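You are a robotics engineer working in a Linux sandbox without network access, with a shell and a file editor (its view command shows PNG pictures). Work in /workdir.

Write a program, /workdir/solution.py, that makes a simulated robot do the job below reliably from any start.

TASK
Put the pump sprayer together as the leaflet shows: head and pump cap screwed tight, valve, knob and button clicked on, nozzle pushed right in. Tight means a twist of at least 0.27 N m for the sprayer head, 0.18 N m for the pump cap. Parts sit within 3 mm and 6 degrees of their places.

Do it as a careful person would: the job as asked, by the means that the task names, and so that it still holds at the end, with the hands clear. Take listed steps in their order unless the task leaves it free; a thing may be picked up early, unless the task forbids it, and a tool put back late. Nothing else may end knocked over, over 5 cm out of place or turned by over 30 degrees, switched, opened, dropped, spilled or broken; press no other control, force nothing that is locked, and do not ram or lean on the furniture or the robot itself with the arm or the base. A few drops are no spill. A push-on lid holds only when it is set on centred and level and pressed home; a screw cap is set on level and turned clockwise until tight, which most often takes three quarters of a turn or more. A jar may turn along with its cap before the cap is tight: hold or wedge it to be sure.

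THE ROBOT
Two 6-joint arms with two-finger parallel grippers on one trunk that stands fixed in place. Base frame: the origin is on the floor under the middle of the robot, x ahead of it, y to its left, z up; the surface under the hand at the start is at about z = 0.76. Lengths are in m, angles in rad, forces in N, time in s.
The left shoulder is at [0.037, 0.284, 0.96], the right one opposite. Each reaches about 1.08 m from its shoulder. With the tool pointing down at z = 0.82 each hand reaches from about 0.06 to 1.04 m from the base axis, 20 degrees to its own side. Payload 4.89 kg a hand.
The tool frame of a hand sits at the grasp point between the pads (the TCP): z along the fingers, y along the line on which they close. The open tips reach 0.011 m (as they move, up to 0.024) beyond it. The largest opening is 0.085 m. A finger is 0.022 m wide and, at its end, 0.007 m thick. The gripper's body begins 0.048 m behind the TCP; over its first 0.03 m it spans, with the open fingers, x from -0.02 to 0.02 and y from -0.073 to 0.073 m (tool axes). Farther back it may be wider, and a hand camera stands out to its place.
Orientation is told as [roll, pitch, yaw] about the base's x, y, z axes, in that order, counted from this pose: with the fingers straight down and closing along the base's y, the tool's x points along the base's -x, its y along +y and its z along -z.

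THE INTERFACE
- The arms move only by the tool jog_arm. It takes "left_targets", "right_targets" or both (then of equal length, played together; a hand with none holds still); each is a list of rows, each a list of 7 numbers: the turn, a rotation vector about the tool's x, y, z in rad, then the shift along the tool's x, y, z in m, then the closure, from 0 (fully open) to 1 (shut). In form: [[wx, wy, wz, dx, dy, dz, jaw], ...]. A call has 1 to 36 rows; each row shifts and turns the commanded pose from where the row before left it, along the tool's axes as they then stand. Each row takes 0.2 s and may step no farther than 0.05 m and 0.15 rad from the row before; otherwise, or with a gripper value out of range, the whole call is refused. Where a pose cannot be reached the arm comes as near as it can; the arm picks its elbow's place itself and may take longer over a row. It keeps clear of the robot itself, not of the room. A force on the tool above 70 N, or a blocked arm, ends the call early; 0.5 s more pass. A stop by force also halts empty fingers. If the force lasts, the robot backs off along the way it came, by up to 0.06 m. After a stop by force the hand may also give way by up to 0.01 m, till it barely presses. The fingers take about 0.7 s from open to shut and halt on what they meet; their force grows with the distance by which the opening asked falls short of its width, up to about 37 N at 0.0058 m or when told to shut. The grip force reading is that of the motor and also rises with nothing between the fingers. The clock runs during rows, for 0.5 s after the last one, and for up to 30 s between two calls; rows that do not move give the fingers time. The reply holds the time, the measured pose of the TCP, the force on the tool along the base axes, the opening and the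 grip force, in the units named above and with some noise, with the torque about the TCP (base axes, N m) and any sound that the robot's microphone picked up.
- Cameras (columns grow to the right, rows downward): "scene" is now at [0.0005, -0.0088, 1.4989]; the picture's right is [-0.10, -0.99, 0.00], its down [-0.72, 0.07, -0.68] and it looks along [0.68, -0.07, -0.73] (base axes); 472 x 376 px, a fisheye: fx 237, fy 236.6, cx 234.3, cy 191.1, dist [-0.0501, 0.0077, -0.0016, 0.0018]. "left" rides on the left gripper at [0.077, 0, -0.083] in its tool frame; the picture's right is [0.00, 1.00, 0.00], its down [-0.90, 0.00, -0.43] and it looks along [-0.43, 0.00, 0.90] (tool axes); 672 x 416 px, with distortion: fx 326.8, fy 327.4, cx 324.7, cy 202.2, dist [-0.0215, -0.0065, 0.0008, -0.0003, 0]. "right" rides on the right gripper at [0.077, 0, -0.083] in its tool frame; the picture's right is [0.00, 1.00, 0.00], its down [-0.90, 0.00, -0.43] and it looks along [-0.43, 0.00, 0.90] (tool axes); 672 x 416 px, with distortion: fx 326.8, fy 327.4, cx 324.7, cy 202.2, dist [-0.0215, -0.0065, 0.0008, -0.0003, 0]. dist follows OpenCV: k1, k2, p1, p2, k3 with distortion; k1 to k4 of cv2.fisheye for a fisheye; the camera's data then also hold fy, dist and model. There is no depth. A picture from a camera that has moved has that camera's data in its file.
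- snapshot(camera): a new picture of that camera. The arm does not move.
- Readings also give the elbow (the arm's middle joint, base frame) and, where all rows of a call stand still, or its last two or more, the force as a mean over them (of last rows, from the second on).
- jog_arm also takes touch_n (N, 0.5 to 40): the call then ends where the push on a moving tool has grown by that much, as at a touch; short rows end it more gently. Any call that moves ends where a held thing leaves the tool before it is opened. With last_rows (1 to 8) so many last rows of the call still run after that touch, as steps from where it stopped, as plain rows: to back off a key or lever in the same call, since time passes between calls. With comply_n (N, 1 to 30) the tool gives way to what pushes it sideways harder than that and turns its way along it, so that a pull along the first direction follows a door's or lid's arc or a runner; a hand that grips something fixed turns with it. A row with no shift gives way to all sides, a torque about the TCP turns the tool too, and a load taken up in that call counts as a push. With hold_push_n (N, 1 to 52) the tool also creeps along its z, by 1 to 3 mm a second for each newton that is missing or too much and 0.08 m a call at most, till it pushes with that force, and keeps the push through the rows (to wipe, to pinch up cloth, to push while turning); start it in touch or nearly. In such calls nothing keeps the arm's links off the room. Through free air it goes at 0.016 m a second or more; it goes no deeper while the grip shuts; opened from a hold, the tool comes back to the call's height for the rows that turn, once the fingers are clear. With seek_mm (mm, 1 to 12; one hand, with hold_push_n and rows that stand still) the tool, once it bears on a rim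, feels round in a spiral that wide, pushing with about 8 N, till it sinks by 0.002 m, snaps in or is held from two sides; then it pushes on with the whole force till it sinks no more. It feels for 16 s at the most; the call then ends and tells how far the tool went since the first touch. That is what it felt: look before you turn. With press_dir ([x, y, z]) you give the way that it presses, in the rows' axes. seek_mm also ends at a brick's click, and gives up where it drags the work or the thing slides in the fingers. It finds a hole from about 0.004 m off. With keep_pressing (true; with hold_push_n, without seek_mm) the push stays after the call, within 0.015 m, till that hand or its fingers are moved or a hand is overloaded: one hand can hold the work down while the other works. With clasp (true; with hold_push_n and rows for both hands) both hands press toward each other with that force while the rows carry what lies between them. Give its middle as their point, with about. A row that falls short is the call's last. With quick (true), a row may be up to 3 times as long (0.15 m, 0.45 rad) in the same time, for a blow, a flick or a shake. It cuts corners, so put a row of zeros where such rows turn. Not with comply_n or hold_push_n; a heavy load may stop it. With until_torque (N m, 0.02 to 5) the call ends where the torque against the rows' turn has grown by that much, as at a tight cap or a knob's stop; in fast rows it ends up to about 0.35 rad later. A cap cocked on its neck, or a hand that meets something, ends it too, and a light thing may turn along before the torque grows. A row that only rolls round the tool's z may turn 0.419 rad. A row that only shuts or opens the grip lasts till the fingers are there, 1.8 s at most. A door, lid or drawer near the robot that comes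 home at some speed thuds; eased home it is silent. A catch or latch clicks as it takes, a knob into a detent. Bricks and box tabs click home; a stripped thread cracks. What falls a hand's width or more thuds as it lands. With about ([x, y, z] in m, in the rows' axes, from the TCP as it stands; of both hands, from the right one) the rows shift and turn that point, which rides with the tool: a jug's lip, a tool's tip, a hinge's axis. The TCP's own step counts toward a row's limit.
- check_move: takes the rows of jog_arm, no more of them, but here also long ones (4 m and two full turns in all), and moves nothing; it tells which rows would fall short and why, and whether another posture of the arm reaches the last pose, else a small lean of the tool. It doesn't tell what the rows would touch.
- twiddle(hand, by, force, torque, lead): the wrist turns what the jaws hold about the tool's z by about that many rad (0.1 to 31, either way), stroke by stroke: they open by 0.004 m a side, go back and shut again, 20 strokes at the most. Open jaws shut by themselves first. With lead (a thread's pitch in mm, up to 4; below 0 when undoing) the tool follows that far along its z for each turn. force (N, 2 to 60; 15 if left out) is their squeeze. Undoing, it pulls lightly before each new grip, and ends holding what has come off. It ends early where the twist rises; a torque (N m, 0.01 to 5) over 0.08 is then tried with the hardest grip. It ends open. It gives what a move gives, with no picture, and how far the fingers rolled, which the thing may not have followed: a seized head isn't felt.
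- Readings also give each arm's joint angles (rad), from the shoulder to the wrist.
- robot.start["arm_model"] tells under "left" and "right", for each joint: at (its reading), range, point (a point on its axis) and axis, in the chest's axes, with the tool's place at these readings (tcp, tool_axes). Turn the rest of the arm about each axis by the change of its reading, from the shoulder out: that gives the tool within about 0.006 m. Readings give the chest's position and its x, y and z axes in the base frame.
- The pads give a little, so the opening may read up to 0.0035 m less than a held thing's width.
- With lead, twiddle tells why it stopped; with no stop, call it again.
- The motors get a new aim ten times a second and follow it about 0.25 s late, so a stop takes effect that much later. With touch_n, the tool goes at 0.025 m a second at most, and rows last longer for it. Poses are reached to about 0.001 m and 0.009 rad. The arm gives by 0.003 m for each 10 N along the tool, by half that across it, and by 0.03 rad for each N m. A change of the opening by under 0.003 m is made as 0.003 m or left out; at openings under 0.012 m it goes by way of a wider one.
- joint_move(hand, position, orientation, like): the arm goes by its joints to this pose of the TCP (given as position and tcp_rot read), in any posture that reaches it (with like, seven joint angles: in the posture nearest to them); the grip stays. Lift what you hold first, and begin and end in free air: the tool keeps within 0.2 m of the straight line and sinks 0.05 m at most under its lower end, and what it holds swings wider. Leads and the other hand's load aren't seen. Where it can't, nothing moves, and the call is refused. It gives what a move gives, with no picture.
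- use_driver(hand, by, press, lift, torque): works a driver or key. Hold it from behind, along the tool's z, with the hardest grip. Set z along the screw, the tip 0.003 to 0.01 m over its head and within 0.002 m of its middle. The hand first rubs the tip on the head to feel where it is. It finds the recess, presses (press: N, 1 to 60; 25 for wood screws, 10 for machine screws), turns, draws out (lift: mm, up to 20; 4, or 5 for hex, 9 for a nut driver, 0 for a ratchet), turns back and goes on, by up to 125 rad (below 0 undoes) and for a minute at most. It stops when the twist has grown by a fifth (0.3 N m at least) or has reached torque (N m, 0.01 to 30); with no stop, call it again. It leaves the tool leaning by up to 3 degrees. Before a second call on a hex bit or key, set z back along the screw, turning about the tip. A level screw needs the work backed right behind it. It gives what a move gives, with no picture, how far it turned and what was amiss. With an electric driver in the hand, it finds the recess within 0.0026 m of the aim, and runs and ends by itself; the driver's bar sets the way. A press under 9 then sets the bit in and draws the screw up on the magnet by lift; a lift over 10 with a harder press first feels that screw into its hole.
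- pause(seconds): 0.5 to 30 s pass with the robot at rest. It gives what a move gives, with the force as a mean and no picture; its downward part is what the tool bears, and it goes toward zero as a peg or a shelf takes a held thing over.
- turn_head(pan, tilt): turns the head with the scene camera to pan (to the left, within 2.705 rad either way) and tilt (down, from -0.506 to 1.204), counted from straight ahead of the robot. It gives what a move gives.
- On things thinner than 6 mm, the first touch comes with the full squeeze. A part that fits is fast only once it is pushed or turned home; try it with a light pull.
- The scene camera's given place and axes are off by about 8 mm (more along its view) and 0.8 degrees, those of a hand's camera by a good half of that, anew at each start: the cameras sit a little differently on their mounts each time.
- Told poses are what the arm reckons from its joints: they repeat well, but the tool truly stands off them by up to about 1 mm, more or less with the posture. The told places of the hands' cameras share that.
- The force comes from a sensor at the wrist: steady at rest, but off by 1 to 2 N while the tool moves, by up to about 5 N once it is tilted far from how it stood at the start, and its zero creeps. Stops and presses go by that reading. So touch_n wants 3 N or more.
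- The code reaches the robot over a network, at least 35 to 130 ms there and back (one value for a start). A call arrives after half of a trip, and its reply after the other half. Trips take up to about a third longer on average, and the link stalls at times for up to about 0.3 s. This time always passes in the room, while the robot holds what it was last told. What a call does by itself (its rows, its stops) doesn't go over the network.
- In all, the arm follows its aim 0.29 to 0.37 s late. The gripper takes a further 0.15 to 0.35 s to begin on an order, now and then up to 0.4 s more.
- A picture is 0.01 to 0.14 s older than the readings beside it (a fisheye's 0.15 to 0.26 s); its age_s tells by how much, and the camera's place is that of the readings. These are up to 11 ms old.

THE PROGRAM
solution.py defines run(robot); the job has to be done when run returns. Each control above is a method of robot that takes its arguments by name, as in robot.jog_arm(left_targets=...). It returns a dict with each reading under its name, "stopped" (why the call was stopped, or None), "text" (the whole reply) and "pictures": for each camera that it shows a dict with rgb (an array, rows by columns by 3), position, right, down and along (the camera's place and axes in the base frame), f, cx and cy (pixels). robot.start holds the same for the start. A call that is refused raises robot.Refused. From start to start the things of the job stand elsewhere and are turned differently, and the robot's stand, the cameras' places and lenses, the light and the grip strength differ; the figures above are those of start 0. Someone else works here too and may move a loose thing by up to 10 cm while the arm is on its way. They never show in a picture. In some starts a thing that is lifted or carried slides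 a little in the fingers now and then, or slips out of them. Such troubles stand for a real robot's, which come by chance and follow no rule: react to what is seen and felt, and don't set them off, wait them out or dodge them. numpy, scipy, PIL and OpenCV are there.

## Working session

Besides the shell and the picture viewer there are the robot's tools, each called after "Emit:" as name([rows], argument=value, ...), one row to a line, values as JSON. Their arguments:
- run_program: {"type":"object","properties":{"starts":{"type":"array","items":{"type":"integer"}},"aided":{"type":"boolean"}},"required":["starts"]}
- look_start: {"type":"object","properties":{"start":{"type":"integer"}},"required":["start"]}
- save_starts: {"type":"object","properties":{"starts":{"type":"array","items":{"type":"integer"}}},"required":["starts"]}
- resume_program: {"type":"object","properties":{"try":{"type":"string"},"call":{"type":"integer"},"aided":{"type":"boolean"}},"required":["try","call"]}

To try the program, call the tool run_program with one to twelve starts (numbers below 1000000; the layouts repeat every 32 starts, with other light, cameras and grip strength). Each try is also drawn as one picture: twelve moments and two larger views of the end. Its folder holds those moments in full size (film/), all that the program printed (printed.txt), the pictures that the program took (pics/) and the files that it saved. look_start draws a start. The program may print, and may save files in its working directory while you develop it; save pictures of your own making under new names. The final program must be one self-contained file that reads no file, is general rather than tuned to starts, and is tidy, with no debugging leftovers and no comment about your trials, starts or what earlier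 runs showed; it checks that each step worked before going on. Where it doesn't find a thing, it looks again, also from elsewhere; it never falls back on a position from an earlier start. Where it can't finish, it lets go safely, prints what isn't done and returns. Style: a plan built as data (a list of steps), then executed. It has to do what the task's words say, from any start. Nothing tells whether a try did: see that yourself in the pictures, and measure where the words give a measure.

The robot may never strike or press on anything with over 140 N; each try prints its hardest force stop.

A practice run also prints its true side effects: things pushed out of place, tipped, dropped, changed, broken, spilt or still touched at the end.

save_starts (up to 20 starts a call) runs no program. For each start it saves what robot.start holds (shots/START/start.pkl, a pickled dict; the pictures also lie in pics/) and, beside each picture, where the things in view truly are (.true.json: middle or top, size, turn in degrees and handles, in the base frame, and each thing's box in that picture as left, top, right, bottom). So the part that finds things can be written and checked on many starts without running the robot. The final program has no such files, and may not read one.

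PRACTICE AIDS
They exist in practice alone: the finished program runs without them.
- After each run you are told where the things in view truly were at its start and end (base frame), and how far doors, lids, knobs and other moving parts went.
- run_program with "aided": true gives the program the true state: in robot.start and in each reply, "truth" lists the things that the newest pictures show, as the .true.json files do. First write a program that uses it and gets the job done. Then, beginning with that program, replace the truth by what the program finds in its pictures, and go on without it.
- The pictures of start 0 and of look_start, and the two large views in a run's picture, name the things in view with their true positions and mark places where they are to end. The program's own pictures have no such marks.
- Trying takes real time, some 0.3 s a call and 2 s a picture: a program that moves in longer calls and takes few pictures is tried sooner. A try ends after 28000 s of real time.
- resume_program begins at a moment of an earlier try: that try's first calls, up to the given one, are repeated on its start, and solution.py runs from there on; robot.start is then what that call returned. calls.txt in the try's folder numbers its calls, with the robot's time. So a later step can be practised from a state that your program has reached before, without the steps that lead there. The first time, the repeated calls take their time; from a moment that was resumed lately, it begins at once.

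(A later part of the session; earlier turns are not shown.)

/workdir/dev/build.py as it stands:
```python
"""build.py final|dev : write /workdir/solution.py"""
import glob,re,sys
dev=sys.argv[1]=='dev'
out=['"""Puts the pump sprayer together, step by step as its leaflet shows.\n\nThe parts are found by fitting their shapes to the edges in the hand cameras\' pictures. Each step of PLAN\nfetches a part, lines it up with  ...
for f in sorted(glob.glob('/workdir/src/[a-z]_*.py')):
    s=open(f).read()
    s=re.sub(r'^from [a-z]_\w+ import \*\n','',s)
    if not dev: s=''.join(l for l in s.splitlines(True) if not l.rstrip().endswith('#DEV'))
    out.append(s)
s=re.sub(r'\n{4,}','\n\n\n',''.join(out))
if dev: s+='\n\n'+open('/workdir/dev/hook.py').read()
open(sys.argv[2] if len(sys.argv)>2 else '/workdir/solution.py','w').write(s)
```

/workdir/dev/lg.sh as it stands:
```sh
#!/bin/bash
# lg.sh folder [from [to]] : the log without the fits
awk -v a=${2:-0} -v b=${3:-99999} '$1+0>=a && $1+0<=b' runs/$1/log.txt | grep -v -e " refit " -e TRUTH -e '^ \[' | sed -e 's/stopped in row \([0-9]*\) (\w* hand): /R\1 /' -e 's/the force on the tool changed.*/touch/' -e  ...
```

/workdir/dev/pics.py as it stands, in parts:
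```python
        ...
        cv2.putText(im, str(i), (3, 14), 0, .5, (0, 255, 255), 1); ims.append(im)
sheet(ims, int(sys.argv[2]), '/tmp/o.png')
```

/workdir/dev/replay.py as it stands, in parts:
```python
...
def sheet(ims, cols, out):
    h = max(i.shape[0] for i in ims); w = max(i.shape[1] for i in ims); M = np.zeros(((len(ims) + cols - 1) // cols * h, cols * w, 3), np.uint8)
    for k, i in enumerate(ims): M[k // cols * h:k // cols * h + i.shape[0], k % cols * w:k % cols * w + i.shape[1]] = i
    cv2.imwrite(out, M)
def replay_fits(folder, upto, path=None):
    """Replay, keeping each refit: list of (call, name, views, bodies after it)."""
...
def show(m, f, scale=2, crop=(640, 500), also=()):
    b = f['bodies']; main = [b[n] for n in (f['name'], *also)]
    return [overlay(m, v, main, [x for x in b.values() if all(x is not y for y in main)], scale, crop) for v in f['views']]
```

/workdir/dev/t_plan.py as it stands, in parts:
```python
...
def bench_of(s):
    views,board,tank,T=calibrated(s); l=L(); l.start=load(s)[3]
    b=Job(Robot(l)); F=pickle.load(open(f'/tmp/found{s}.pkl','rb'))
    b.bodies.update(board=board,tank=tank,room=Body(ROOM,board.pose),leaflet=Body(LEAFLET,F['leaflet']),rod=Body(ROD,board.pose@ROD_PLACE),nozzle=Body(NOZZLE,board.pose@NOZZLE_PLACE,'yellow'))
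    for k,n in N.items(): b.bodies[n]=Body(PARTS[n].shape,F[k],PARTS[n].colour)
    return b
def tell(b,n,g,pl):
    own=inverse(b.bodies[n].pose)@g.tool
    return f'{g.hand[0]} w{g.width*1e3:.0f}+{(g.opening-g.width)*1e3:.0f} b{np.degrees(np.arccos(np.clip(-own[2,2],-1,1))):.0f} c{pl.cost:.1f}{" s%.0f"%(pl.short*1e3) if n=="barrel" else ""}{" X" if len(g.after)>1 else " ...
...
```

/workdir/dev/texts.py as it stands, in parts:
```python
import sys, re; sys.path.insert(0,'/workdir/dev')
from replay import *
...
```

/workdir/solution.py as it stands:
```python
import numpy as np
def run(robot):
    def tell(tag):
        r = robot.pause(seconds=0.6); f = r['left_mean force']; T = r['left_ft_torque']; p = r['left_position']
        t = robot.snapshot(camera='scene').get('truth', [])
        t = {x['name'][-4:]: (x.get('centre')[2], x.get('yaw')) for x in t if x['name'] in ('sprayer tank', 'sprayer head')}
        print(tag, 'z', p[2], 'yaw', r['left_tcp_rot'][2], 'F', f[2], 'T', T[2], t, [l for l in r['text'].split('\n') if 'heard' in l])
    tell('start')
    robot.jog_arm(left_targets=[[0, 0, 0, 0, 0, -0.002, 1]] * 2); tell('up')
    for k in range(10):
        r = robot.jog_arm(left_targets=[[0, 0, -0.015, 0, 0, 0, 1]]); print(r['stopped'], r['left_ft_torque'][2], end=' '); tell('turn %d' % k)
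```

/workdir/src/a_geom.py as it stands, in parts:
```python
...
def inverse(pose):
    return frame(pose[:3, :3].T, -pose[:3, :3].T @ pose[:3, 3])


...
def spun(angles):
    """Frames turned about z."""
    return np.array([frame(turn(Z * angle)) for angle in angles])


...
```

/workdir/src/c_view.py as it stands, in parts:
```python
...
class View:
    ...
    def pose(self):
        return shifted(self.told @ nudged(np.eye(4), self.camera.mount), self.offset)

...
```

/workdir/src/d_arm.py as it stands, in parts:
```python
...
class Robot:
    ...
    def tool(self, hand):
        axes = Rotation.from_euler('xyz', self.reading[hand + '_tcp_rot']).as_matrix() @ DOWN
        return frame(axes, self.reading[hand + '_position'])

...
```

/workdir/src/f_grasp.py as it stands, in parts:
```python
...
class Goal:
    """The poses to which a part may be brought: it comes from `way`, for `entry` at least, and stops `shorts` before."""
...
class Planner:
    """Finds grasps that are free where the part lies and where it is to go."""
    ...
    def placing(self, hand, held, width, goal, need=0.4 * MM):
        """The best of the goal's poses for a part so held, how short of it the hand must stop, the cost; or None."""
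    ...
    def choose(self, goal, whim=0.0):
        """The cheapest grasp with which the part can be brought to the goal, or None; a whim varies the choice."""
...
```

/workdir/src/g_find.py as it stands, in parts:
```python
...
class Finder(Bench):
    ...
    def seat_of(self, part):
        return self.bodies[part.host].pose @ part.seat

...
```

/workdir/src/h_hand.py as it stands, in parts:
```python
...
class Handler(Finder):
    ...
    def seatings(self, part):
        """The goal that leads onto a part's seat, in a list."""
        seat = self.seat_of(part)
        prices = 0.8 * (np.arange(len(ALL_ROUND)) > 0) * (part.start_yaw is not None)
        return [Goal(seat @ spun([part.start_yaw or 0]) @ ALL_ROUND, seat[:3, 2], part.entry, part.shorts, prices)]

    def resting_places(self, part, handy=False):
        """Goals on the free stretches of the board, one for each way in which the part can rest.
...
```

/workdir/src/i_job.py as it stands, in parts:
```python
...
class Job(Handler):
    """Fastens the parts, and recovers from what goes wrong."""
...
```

Emit:
resume_program(try="027_start33", call=94, aided=true)

```text
start 33: the program ran to its end; ended at 272 s after 35 calls; force stops 0; side effects: sprayer head is still touched; picture: runs/029_start33/film.png
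truly, at the start (base frame, m): pump barrel middle [0.703, -0.021, 0.78], turned -49.0 degrees; piston rod middle [0.695, 0.41, 0.835], turned -90.0 degrees; spray nozzle middle [0.584, 0.382, 0.786], turned 180.0 degrees; relief valve middle [0.666, 0.242, 0.776], turned 83.0 degrees; sprayer head middle [0.719, -0.193, 0.794], turned -115.0 degrees; pump cap middle [0.631, -0.016, 0.78], turned 57.0 degrees; pump knob middle [0.612, -0.207, 0.783], turned 150.0 degrees; thumb button middle [0.668, 0.368, 0.775], turned -58.0 degrees; sprayer leaflet middle [0.913, -0.249, 0.893], turned -89.0 degrees; sprayer tank middle [0.68, 0.1, 0.84], turned -90.0 degrees; sprayer board middle [0.635, 0.1, 0.816], turned -90.0 degrees
truly, at the end (base frame, m): pump barrel middle [0.703, -0.021, 0.78], turned -49.0 degrees; spray nozzle middle [0.584, 0.382, 0.786], turned -178.0 degrees; relief valve middle [0.641, 0.1, 0.892], turned 173.0 degrees; sprayer head middle [0.679, 0.112, 0.913], turned 102.0 degrees; pump cap middle [0.631, -0.016, 0.78], turned 57.0 degrees; pump knob middle [0.612, -0.207, 0.783], turned 150.0 degrees; sprayer tank middle [0.681, 0.1, 0.844], turned -89.0 degrees; sprayer board middle [0.635, 0.1, 0.816], turned -90.0 degrees; microfibre cloth middle [0.928, 0.149, 0.775], its own corners [[0.872, 0.212, 0.768], [0.869, 0.203, 0.774], [0.861, 0.201, 0.78], [0.877, 0.212, 0.785]], 28% lying open; tray middle [0.964, 0.115, 0.772], turned -90.0 degrees; sprayer leaflet middle [0.913, -0.249, 0.893], turned -89.0 degrees
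start z 0.9429 yaw -2.016 F 0.36 T -0.01 {'head': (0.91, 98.0), 'tank': (0.841, -90.0)} []
up z 0.9453 yaw -2.016 F -2.05 T 0.0 {'head': (0.913, 98.0), 'tank': (0.843, -90.0)} []
None -0.02 turn 0 z 0.9457 yaw -2.009 F -1.99 T -0.02 {'head': (0.913, 98.0), 'tank': (0.844, -90.0)} []
None -0.07 turn 1 z 0.9456 yaw -1.993 F -2.64 T -0.06 {'head': (0.913, 99.0), 'tank': (0.844, -89.0)} []
None -0.07 turn 2 z 0.9461 yaw -1.976 F -2.09 T -0.06 {'head': (0.913, 100.0), 'tank': (0.844, -89.0)} []
None -0.07 turn 3 z 0.9456 yaw -1.96 F -1.97 T -0.07 {'head': (0.913, 101.0), 'tank': (0.843, -89.0)} []
None -0.15 turn 4 z 0.9458 yaw -1.948 F -3.32 T -0.15 {'head': (0.913, 102.0), 'tank': (0.844, -89.0)} []
None -0.5 turn 5 z 0.9459 yaw -1.946 F -3.62 T -0.54 {'head': (0.913, 102.0), 'tank': (0.844, -89.0)} []
None -0.87 turn 6 z 0.9458 yaw -1.945 F -0.98 T -0.81 {'head': (0.913, 102.0), 'tank': (0.844, -89.0)} []
None -0.97 turn 7 z 0.9459 yaw -1.928 F -2.47 T -0.95 {'head': (0.913, 102.0), 'tank': (0.844, -89.0)} []
None -0.94 turn 8 z 0.9458 yaw -1.913 F -0.15 T -0.93 {'head': (0.913, 102.0), 'tank': (0.844, -89.0)} []
None -0.91 turn 9 z 0.9458 yaw -1.897 F -3.01 T -0.9 {'head': (0.913, 102.0), 'tank': (0.844, -89.0)} []
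```

```bash
cd /workdir; python dev/build.py dev; cd dev; cat > t_head.py <<'E'
from t_plan import *
def exact(self, part):
    seat = self.seat_of(part)
    return [Goal(seat @ spun([part.start_yaw]), seat[:3, 2], part.entry, part.shorts)]
Job.seatings = exact
def lean(g): return 'lean %.0f ' % np.degrees(np.arccos(-g.tool[2,2]))
for s in [int(a) for a in sys.argv[1:]]:
    b=bench_of(s); b.bodies['valve'].pose=b.seat_of(PARTS['valve']); b.mounted.add('valve'); n='head'; p=PARTS[n]; t=time.time()
    P=b.bodies[n].pose; line=f'{s} tank x {b.bodies["tank"].pose[0,3]:.2f} up {np.round(P[2,:3],1)} top {np.round(P[:2,2],1)} | '
    pl=Planner(b,p,P); g=pl.choose(*b.seatings(p))
    line+=(tell(b,n,g,pl)+lean(g) if g else f'NONE {time.time()-t:.0f}s ')
    if not g or pl.cost>3.2:
        for goal in b.resting_places(p,True):
            pl=Planner(b,p,P); g=pl.choose(goal); line+=f'[{len(goal.poses)} up {np.round(goal.poses[0][2,:3],1)} '
            if g:
                line+=tell(b,n,g,pl)+lean(g); Q=pl.placing(g.hand,inverse(P)@g.tool,g.width,goal)[0]; b.bodies[n].pose=Q
                pl=Planner(b,p,Q); g=pl.choose(*b.seatings(p)); line+='-> '+tell(b,n,g,pl)+lean(g)+']'; break
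            line+='NONE] '
    print(line,'%.0fs'%(time.time()-t),flush=True)
E
S=$(ls /tmp/found*.pkl | sed 's/[^0-9]//g' | sort -n | tr '\n' ' '); A=$(echo $S | cut -d' ' -f1-13); B=$(echo $S | cut -d' ' -f14-); export OMP_NUM_THREADS=1 OPENBLAS_NUM_THREADS=1; (timeout 560 python t_head.py $A > /tmp/pa.txt 2>&1 &  timeout 560 python t_head.py $B > /tmp/pb.txt 2>&1; wait); cat /tmp/pa.txt /tmp/pb.txt | cut -c1-260
```

```text
32 tank x 0.68 up [ 1.   0.3 -0.1] top [-1.  -0.2] | r w18+18 b45 c2.8 lean 51  2s
33 tank x 0.68 up [1.  0.2 0. ] top [-0.9  0.4] | NONE 3s [4 up [-0.  -0.4  0.9] r w18+18 b75 c2.7 lean 20 -> r w54+18 b15 c1.0 lean 10 ] 15s
34 tank x 0.73 up [ 1.   0.2 -0. ] top [-0.  1.] | NONE 2s [4 up [-0.  -0.4  0.9] r w18+18 b45 c3.4 lean 47 -> r w54+18 b15 c0.9 lean 10 ] 13s
35 tank x 0.63 up [1.  0.2 0. ] top [0.6 0.8] | r w18+18 b45 c3.2 lean 46  2s
36 tank x 0.73 up [-0.  0.  1.] top [ 0. -0.] | r w54+18 b0 c0.8 lean 0  2s
37 tank x 0.78 up [ 1.   0.2 -0. ] top [ 1.  -0.3] | NONE 3s [4 up [-0.  -0.4  0.9] NONE] [4 up [-1. -0. -0.] NONE]  65s
38 tank x 0.68 up [ 1.   0.2 -0. ] top [1.  0.2] | NONE 2s [4 up [ 0.  -0.4  0.9] r w18+18 b60 c3.1 lean 33 -> r w54+18 b15 c0.8 lean 10 ] 12s
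39 tank x 0.68 up [ 1.   0.2 -0. ] top [ 0.1 -1. ] | NONE 3s [4 up [ 0.  -0.4  0.9] r w18+12 b60 c3.0 lean 33 -> r w54+18 b15 c0.9 lean 10 ] 14s
40 tank x 0.68 up [ 0.9  0.3 -0. ] top [-0. -1.] | r w54+18 b30 c3.9 lean 65 [4 up [ 0.  -0.4  0.9] r w54+18 b45 c2.5 lean 47 -> r w54+18 b15 c1.0 lean 10 ] 14s
41 tank x 0.78 up [ 1.   0.2 -0. ] top [1.  0.2] | NONE 2s [4 up [-0.  -0.4  0.9] NONE] [4 up [-1. -0.  0.] NONE]  59s
42 tank x 0.83 up [1.  0.2 0. ] top [-0.6  0.8] | NONE 2s [4 up [ 0.  -0.4  0.9] r w18+18 b75 c2.8 lean 20 -> r w54+18 b15 c0.8 lean 10 ] 12s
43 tank x 0.63 up [ 1.   0.2 -0. ] top [ 1.  -0.1] | NONE 2s [4 up [ 0.  -0.4  0.9] r w18+12 b60 c2.9 lean 34 -> r w54+18 b15 c0.9 lean 10 ] 13s
44 tank x 0.73 up [1.  0.2 0. ] top [-0.6 -0.8] | r w18+18 b30 c3.6 lean 61 [4 up [-0.  -0.4  0.9] r w18+18 b60 c2.5 lean 33 -> r w54+18 b15 c0.8 lean 10 ] 11s
45 tank x 0.73 up [-0. -0.  1.] top [0. 0.] | r w54+18 b0 c0.9 lean 1  2s
46 tank x 0.78 up [ 0.  -0.4  0.9] top [0.1 0.4] | r w54+18 b15 c1.0 lean 11  2s
47 tank x 0.63 up [-0.  -0.4  0.9] top [-0.1  0.4] | r w54+18 b15 c0.9 lean 11  2s
48 tank x 0.63 up [ 0.9  0.3 -0. ] top [ 0.2 -1. ] | r w59+18 b45 c2.8 lean 49  2s
49 tank x 0.83 up [-0.  -0.4  0.9] top [-0.2  0.4] | r w54+18 b30 c1.1 lean 9  2s
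50 tank x 0.68 up [-0. -0.  1.] top [0. 0.] | r w54+18 b0 c0.8 lean 1  2s
52 tank x 0.68 up [-0. -0.  1.] top [0. 0.] | r w54+18 b0 c0.8 lean 1  2s
53 tank x 0.83 up [ 1.   0.3 -0. ] top [-1.  -0.1] | NONE 2s [4 up [-0.  -0.4  0.9] r w18+18 b45 c2.4 lean 48 -> r w54+18 b15 c0.9 lean 10 ] 14s
56 tank x 0.78 up [ 1.   0.2 -0. ] top [0.9 0.4] | NONE 2s [4 up [ 0.  -0.4  0.9] r w18+18 b60 c2.8 lean 33 -> r w54+18 b15 c0.8 lean 10 ] 12s
58 tank x 0.78 up [ 1.   0.3 -0.1] top [ 0.5 -0.9] | NONE 3s [4 up [-0.  -0.4  0.9] NONE] [4 up [-1.  0.  0.] NONE]  66s
59 tank x 0.78 up [ 1.   0.2 -0.1] top [-0.4 -0.9] | NONE 4s [4 up [ 0.  -0.4  0.9] NONE] [4 up [-1. -0. -0.] NONE]  68s
62 tank x 0.73 up [ 1.   0.2 -0. ] top [1.  0.2] | NONE 2s [4 up [-0.  -0.4  0.9] NONE] [4 up [-1. -0. -0.] NONE] [4 up [ 1.  0. -0.] r w59+18 b90 c1.6 lean 1 -> r w18+18 b30 c3.1 lean 60 ] 38s
63 tank x 0.68 up [1.  0.2 0. ] top [0.2 1. ] | r w18+18 b45 c3.3 lean 46 [4 up [ 0.  -0.4  0.9] r w18+18 b75 c2.7 lean 20 -> r w54+18 b15 c0.8 lean 10 ] 12s
```

```bash
cd /workdir; dev/lg.sh 027_start52 160 230; dev/lg.sh 027_start46 60 85;  dev/lg.sh 027_start35 26 110; dev/lg.sh 027_start49 330 400
```

```text
 163 370 lies barrel [522.6 -50. 783.5] tilt 87.9
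 163 370 grasp barrel right w 32+18 slant 75 cost 1.94 short 12 1
 168 394 gripped barrel gap 32.0 [ 0.1 -0.1 0.1] [-0.1 -0. 0.2] [0.3 0. 0.4] None
 169 396 TROUBLE barrel the barrel did not come up with the hand | R3 the held thing left the tool; the commanded pose is now the measured one []
 193 447 search barrel 0.83/1003 [-0.7 0.7 0. 0.5 -0. 0.8]
 197 458 lies barrel [521.1 -46.8 784.1] tilt 87.4
 197 458 grasp barrel right w 32+18 slant 60 cost 2.14 short 12 1
 201 473 gripped barrel gap 31.2 [-0. -0.1 0.1] [ 0.4 -0.5 -0.6] [ 1.2 -0.6 1.1] None
 203 475 in hand barrel [-1.3 5.7 2.2 0.1 -0.4 0.1]
 205 481 in hand barrel [-0.5 9.7 1. 0.2 -2.9 0. ]
 211 490 measure barrel [ 16.8 9.2 -27.9 2. -0.3 0.2] [ 3.6 -0.2 4.7 0.2 -0.6 0.3]
 211 490 TROUBLE barrel the barrel has shifted in the fingers | None []
 214 494 in hand barrel [-16.8 5. 31.4 -0.5 0.2 -0.5]
 216 496 in hand barrel [ -5.8 -165.8 10. 7.5 -0.3 8. ]
 222 503 measure barrel [-1.3 16.9 2.1 2. -0. 1.2] [-0.1 -0.8 2.8 -0. -0.3 -0. ]
 222 503 TROUBLE barrel the barrel has shifted in the fingers | None []
 63 162 lies head [769.3 -84.8 781.4] tilt 24.3
 63 162 grasp head right w 54+18 slant 15 cost 1.02 short 8 1
 67 175 gripped head gap 52.4 [-0.1 -0.2 0.4] [ 0.4 -0.2 0.2] [0.7 0.8 0.8] None
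 68 178 TROUBLE head the head did not come up with the hand | R3 the held thing left the tool; the commanded pose is now the measured one []
 26 50 search head 0.68/2807 [ 0.6 0.8 0. 0.6 -0.4 0.8]
 26 50 search knob 0.88/1387 [ 0. -0. 1. 0.5 -0.3 0.8]
 26 50 search button 0.79/689 [0. 0. 1. 0.6 0.2 0.8]
 26 50 search valve 0.67/651 [ 0.7 -0.7 0. 0.6 0.1 0.8]
 26 50 search cap 0.76/1399 [ 0. 0. 1. 0.5 -0.1 0.8]
 26 50 search barrel 0.64/991 [-0.7 0.7 -0. 0.6 0.1 0.8]
 26 50 ===== click the valve on
 31 93 lies valve [588.9 130.1 775.6] tilt 90.0
 35 111 lies barrel [550.3 135.3 783.2] tilt 91.1
 35 111 grasp barrel left w 24+18 slant 75 cost 2.52 short 1 1
 39 120 gripped barrel gap 23.1 [-0.1 0.1 0. ] [ 0.1 -0.1 -0.1] [-0.3 0.8 0.2] None
 48 142 TROUBLE valve the valve is not where it was | None []
 69 189 search valve 0.80/438 [-0.3 -1. 0. 0.6 0.2 0.8]
 74 204 lies valve [608.4 158.2 776.1] tilt 90.0
 74 204 grasp valve left w 22+18 slant 87 cost 2.31 short 1 1
 78 222 gripped valve gap 22.4 [-0. 0.1 0.2] [ 0.4 0.2 -0.3] [-0.2 1.5 -0.6] None
 88 249 lies valve [506.8 -49. 776.6] tilt 90.0
 88 249 grasp valve right w 16+18 slant 75 cost 2.75 short 6 1
 93 267 gripped valve gap 16.1 [-0.1 -0.2 0.3] [-0.3 0.2 0. ] [-1.2 -0.7 -0.1] None
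 95 270 in hand valve [ 0.9 0.8 -3.4 -0.4 1.1 -0. ]
 97 277 in hand valve [ 2.2 1.1 -7.9 0.4 0.2 0.4]
 103 287 measure valve [ 0.2 15.7 -4.2 -0.3 0.2 0.5] [-4.5 2.1 -2.1 0.2 0.7 -0.1]
 105 290 set on valve [7.8 0.6 0.3] goal 6.5 [ 1.2 -0.9 -1.7] R3 touch
 106 307 seek head pan, tilt: [-0.332, 0.97] None
 107 309 set on valve [6.4 3. 1.7] goal 6.5 [ 0.7 -2.3 -1.1] R3 touch
 108 311 push 12 [-0.5 -0.6 -1.2] [ 0.3 -3.1 11.4] []
 109 313 push 17 [-0.5 -0.6 -1.5] [-1.7 -2.8 15.8] []
 110 315 push 22 [-0.5 -0.6 -1.6] [-1.2 -2.4 23. ] []
 331 831 lies knob [ 685.3 -241.1 767.8] tilt 0.2
 331 831 grasp knob right w 42+18 slant 15 cost 1.21 short 0 1
 335 844 gripped knob gap 41.6 [0.1 0. 0.3] [ 0.2 -0. 0.6] [-0.6 -0.5 0.9] None
 337 847 in hand knob [ 1.2 -5.2 -0.3 -0.3 0.8 0.4]
 339 850 in hand knob [-8.4 9. 2.2 -0.6 0.1 0.1]
 345 862 measure knob [ 9.8 -8.2 -2.8 0.6 -0.1 -0.3] [ 0.3 -1.3 0. -0.3 0. -0.2]
 347 865 set on knob [3.9 0.5 0.2] goal 2.0 [-0.7 -0.2 2.5] R3 touch
 348 867 push 12 [-0.3 0. -0.4] [-0.4 -0.2 11.7] []
 349 869 push 17 [-0.2 0. -0.5] [-0.6 -0.3 16. ] []
 350 871 push 22 [-0.2 0.4 -0.6] [-0.6 -0.2 21.3] []
 351 873 push 27 [ 0. 0.5 -1.3] [-1.5 -0.3 26.7] ['snap']
 358 889 inspect knob [2.8 0.1 0.1]
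 358 889 ===== click the button on
 362 903 lies button [845.9 306.8 768.9] tilt 0.0
 362 903 grasp button left w 19+18 slant 15 cost 2.29 short 0 1
 365 913 TROUBLE button the button has moved | None []
 382 956 search button 0.80/172 [-0. 0. 1. 0.8 0.3 0.8]
 387 970 lies button [841.4 307.9 768.5] tilt 0.0
 387 970 grasp button left w 19+18 slant 15 cost 2.70 short 3 1
 391 984 gripped button gap 18.8 [-0. 0.2 0.3] [ 0.2 0.1 -0.4] [ 1.2 -0.2 0.5] None
 393 987 in hand button [-1. -1. -0.3 0.2 -0.2 0.2]
 396 1000 in hand button [-0.2 1.3 -0.1 -0.4 -0. -0.3]
```

```bash
cd /workdir; for d in runs/027_* runs/026_*; do grep -h " inspect " $d/log.txt | awk '{gsub(/\[|\]/,""); print $4, $5}' | tac | awk '!s[$1]++' | tac | tr '\n' ' '; echo $d; done; grep -h -B1 " measure " runs/027_*/log.txt runs/026_*/log.txt | grep refit | awk '{split($6,a,"/"); split($7,b,"/"); m=(a[1]>b[1]?a[1]:b[1]); r[$4]=r[$4]" "m} END {for (k in r) print k, r[k]}'; cat > /tmp/t.py <<'E'
import sys; sys.path.insert(0,'/workdir/dev')
from replay import *
m, job, fits = replay_fits('runs/027_start52', 217)
ims=[]
for f in fits:
    if f['call'] in (205,211,216): print(f['call'], f['name'], f['share']); last=f
    if f['call']==211: ims+=show(m,f,1,(672,416))
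ims+=show(m,last,1,(672,416))
sheet(ims,2,'/tmp/o.png')
E
python /tmp/t.py
```

```text
valve 1.5 head 8.4 runs/027_start33
valve 1.1 head 8.6 runs/027_start35
valve 0.8 head 0.9 barrel 1. rod -1.5 cap -0.9 knob 0. button 0.2 nozzle 0.6 runs/027_start36
valve 1.2 head 8.8 runs/027_start37
valve 1.1 head 8.7 runs/027_start38
valve 2.2 head 8.3 runs/027_start43
valve 1.2 head 0.7 barrel 1.2 rod -1.3 cap -0.4 knob 0.6 button 0. nozzle 0.7 runs/027_start45
valve 1.1 head 0.6 barrel 1.1 rod -1.2 cap -0.7 knob 2. button 0.2 nozzle 0.8 runs/027_start46
valve 1.8 head 0.5 barrel 1.1 rod -1.4 cap -0.1 knob 0.2 button 0.4 nozzle 0.5 runs/027_start47
valve 1.8 head 0.5 barrel 1.1 rod -3.4 cap -0.4 knob 2.8 button 0. nozzle 0.4 runs/027_start49
valve 1.5 head 0.2 runs/027_start52
valve 1.2 head 8.3 runs/027_start59
valve 0.9 head 0.8 barrel 1.4 rod -1.5 cap -0.6 knob 1.9 button -0.2 nozzle 0.6 runs/026_start32
valve 1.6 runs/026_start33
valve 1.1 head 0.5 barrel 0.6 rod -1.3 cap -0.2 knob 1.3 button 0.2 nozzle 0.9 runs/026_start34
runs/026_start35
valve 1. head 0.7 barrel 1. runs/026_start36
valve 1.1 head 8.6 runs/026_start37
valve 1.1 head 0.8 barrel 1. rod -1.6 cap -0.4 knob 1.8 button 0.6 runs/026_start38
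valve 0.9 head 0.6 barrel 1.2 rod -1.3 cap -0.6 knob 0.4 button 0. nozzle 0.9 runs/026_start39
rod  0.77 0.81 0.80 0.78 0.73 0.73 0.73 0.77 0.73
barrel  0.77 0.72 0.46 0.73 0.74 0.31 0.28 0.22 0.16 0.17 0.72 0.51 0.70 0.75 0.70
cap  0.65 0.75 0.69 0.77 0.80 0.71 0.70 0.72 0.70
knob  0.84 0.76 0.86 0.78 0.68 0.69 0.79 0.84 0.76
nozzle  0.77 0.79 0.82 0.87 0.77 0.70 0.71 0.70 0.77
button  0.82 0.78 0.78 0.76 0.77 0.76 0.69 0.76 0.85
head  0.63 0.65 0.64 0.63 0.65 0.66 0.64 0.66 0.69 0.70 0.68 0.66 0.67 0.69 0.73 0.73 0.73 0.61 0.66 0.68 0.69 0.68 0.69 0.76 0.71 0.76 0.66 0.68 0.68 0.68 0.66 0.55 0.66 0.61 0.56 0.61 0.51
valve  0.83 0.81 0.92 0.89 0.79 0.86 0.85 0.80 0.78 0.81 0.84 0.83 0.76 0.87 0.85 0.80 0.87 0.84 0.83
put the barrel in: the barrel did not come up with the hand
put the barrel in: the barrel has shifted in the fingers
205 barrel 0.39132407915416606
205 barrel 0.44700967131126285
211 barrel 0.30620352963833203
216 barrel 0.42249026905466414
216 barrel 0.5368319670114651
```

View /tmp/o.png

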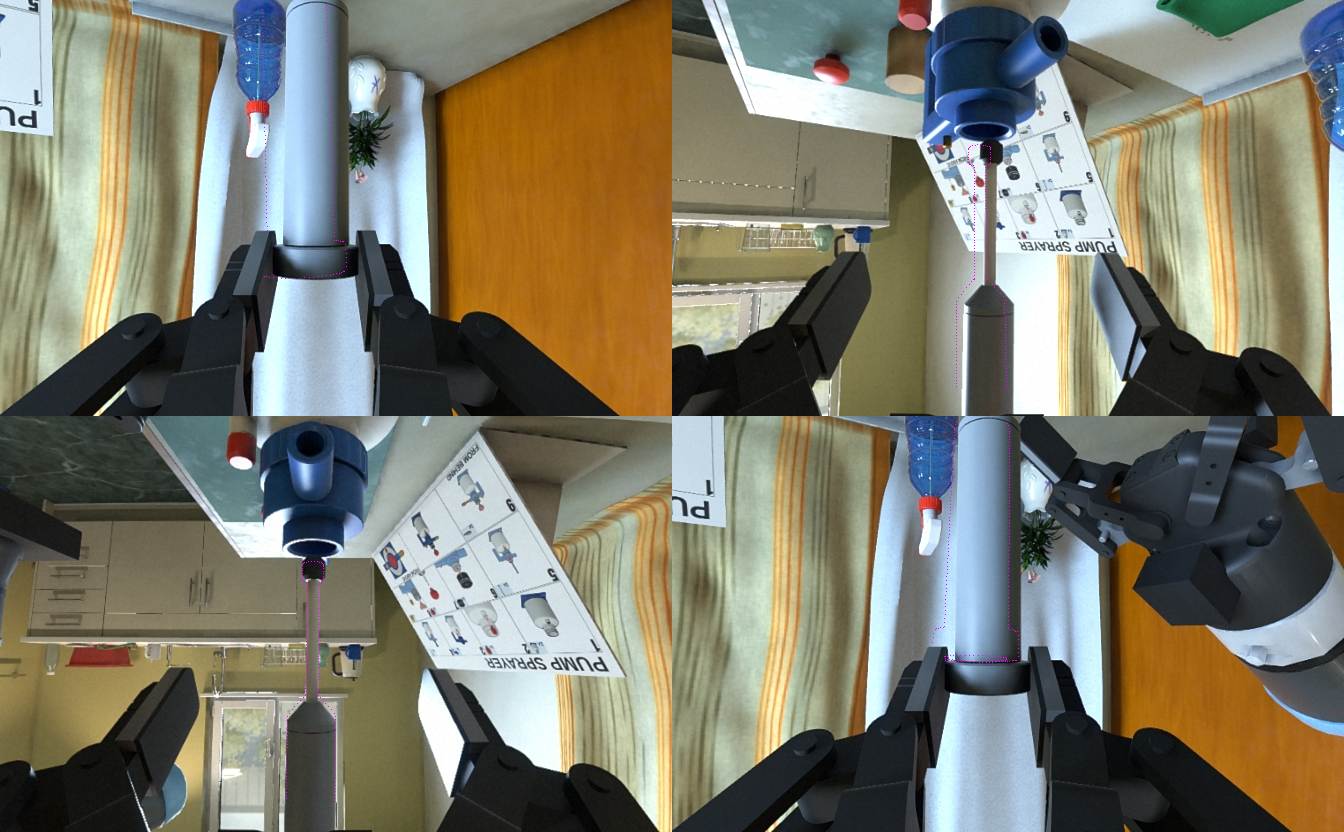

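```bash
cd /workdir; dev/lg.sh 027_start35 110 128 | head; grep -h " set on " runs/027_*/log.txt runs/026_*/log.txt | sed 's/\[ */[/' | awk '{gsub(/\[/,""); r[$5]=r[$5]" "$6} END {for (k in r) print k, r[k]}'; grep -c " seek " runs/027_*/log.txt | tr '\n' ' '; grep -h " in hand " runs/027_*/log.txt runs/026_*/log.txt | tr -d '[]' | awk '{n[$5]++; for(i=6;i<=11;i++){s[$5,i]+=$i*$i}} END {for (k in n){printf "%s %d:", k, n[k]; for(i=6;i<=11;i++) printf " %.1f", sqrt(s[k,i]/n[k]); print ""}}'; grep END runs/027_*/log.txt
```

```text
 110 315 push 22 [-0.5 -0.6 -1.6] [-1.2 -2.4 23. ] []
 111 317 push 27 [-0.6 -0.6 -1.8] [-1.2 -2.3 27.5] []
 118 333 inspect valve [5.3 0.3 0.5]
 121 342 push 21 [-0.1 0.7 -1.2] [-3.4 -0.2 20.2] []
 122 344 push 31 [-0.5 0. -4.9] [-7.5 -3.5 32.2] ['snap']
 127 353 inspect valve [1.1 0.3 0.7]
 127 353 ===== screw the head tight
rod  -0. 0.9 1.1 0.9 0.9 0.4 1.2 0.6 -0.7
barrel  11.4 12.3 13. 11.3 28.2 6.5 6.2 6.5 27.9 6.1
cap  6.1 6. 5.5 5.8 6.7 6. 6. 6.1 6.3
knob  1.5 1.3 3.7 1.9 3.9 12. 3.5 2.9 3. 1.8
nozzle  0.3 0.4 0.5 -0.1 -0.5 -0.2 24.5 -2.9 10.1
button  5.7 1.6 6.2 -0.1 5.8 0.9 2.4 6.5 1.3 2.3 1.7 7.4 1.9 1.2
head  8.8 19.8 19.7 19.6 18.9 17.6 16.8 17.9 16.1 15.5 8.2 20.3 19.3 19.3 18.8 18.2 18.8 17.7 17.1 16.6 8.6 8.7 19.3 18.7 18.8 18.2 17.9 17.8 16.1 15.8 15.2 8.5 19.7 19.3 19.2 18.5 17.9 17.8 16.9 16.1 16.1 9. 19.3 18.9 19. 18.2 18. 17.6 16.4 16. 15.9 8.7 9.5 8.6 8.4 8.5 8.4 20. 19.6 19.7 19.3 18.6 18.5 16.9 15.9 15.9 8.5 8.6 9.2 8.6 9.3 9.9
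valve  7.7 7.8 6.4 7.9 6.9 7.2 7.1 7.1 6.9 6.9 7.7 6.6 7.8 7.1 7.6 7.2 7.3 7.9 6.6 7.2 8.4 8.1 6.6 7.4 7.5 7.5
runs/027_start33/log.txt:6 runs/027_start35/log.txt:7 runs/027_start36/log.txt:2 runs/027_start37/log.txt:6 runs/027_start38/log.txt:6 runs/027_start43/log.txt:6 runs/027_start45/log.txt:1 runs/027_start46/log.txt:1 runs/027_start47/log.txt:1 runs/027_start49/log.txt:2 runs/027_start52/log.txt:0 runs/027_start59/log.txt:6 rod 19: 2.1 6.5 0.4 0.6 0.3 0.2
barrel 31: 13.6 63.1 11.0 2.2 2.1 4.5
cap 18: 3.5 2.9 0.1 0.4 0.5 0.3
knob 18: 7.1 7.0 1.3 0.3 0.5 0.4
nozzle 18: 2.9 16.5 3.5 0.7 0.3 0.7
button 23: 3.5 59.1 6.7 1.2 0.7 1.0
head 72: 5.7 9.6 10.2 0.5 0.6 2.1
valve 43: 2.9 18.2 11.2 0.5 0.8 0.5
runs/027_start33/log.txt: 152  427 END real 1011 s cpu 69
runs/027_start35/log.txt: 220  617 END real 1317 s cpu 94
runs/027_start36/log.txt: 398  947 END real 1774 s cpu 95
runs/027_start37/log.txt: 155  421 END real 983 s cpu 58
runs/027_start38/log.txt: 206  560 END real 1242 s cpu 84
runs/027_start43/log.txt: 152  418 END real 1039 s cpu 61
runs/027_start45/log.txt: 380  874 END real 1579 s cpu 77
runs/027_start46/log.txt: 412  955 END real 1708 s cpu 92
runs/027_start47/log.txt: 390  868 END real 1600 s cpu 82
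runs/027_start49/log.txt: 451 1137 END real 1960 s cpu 117
runs/027_start52/log.txt: 306  735 END real 1305 s cpu 107
runs/027_start59/log.txt: 165  458 END real 1018 s cpu 69
```

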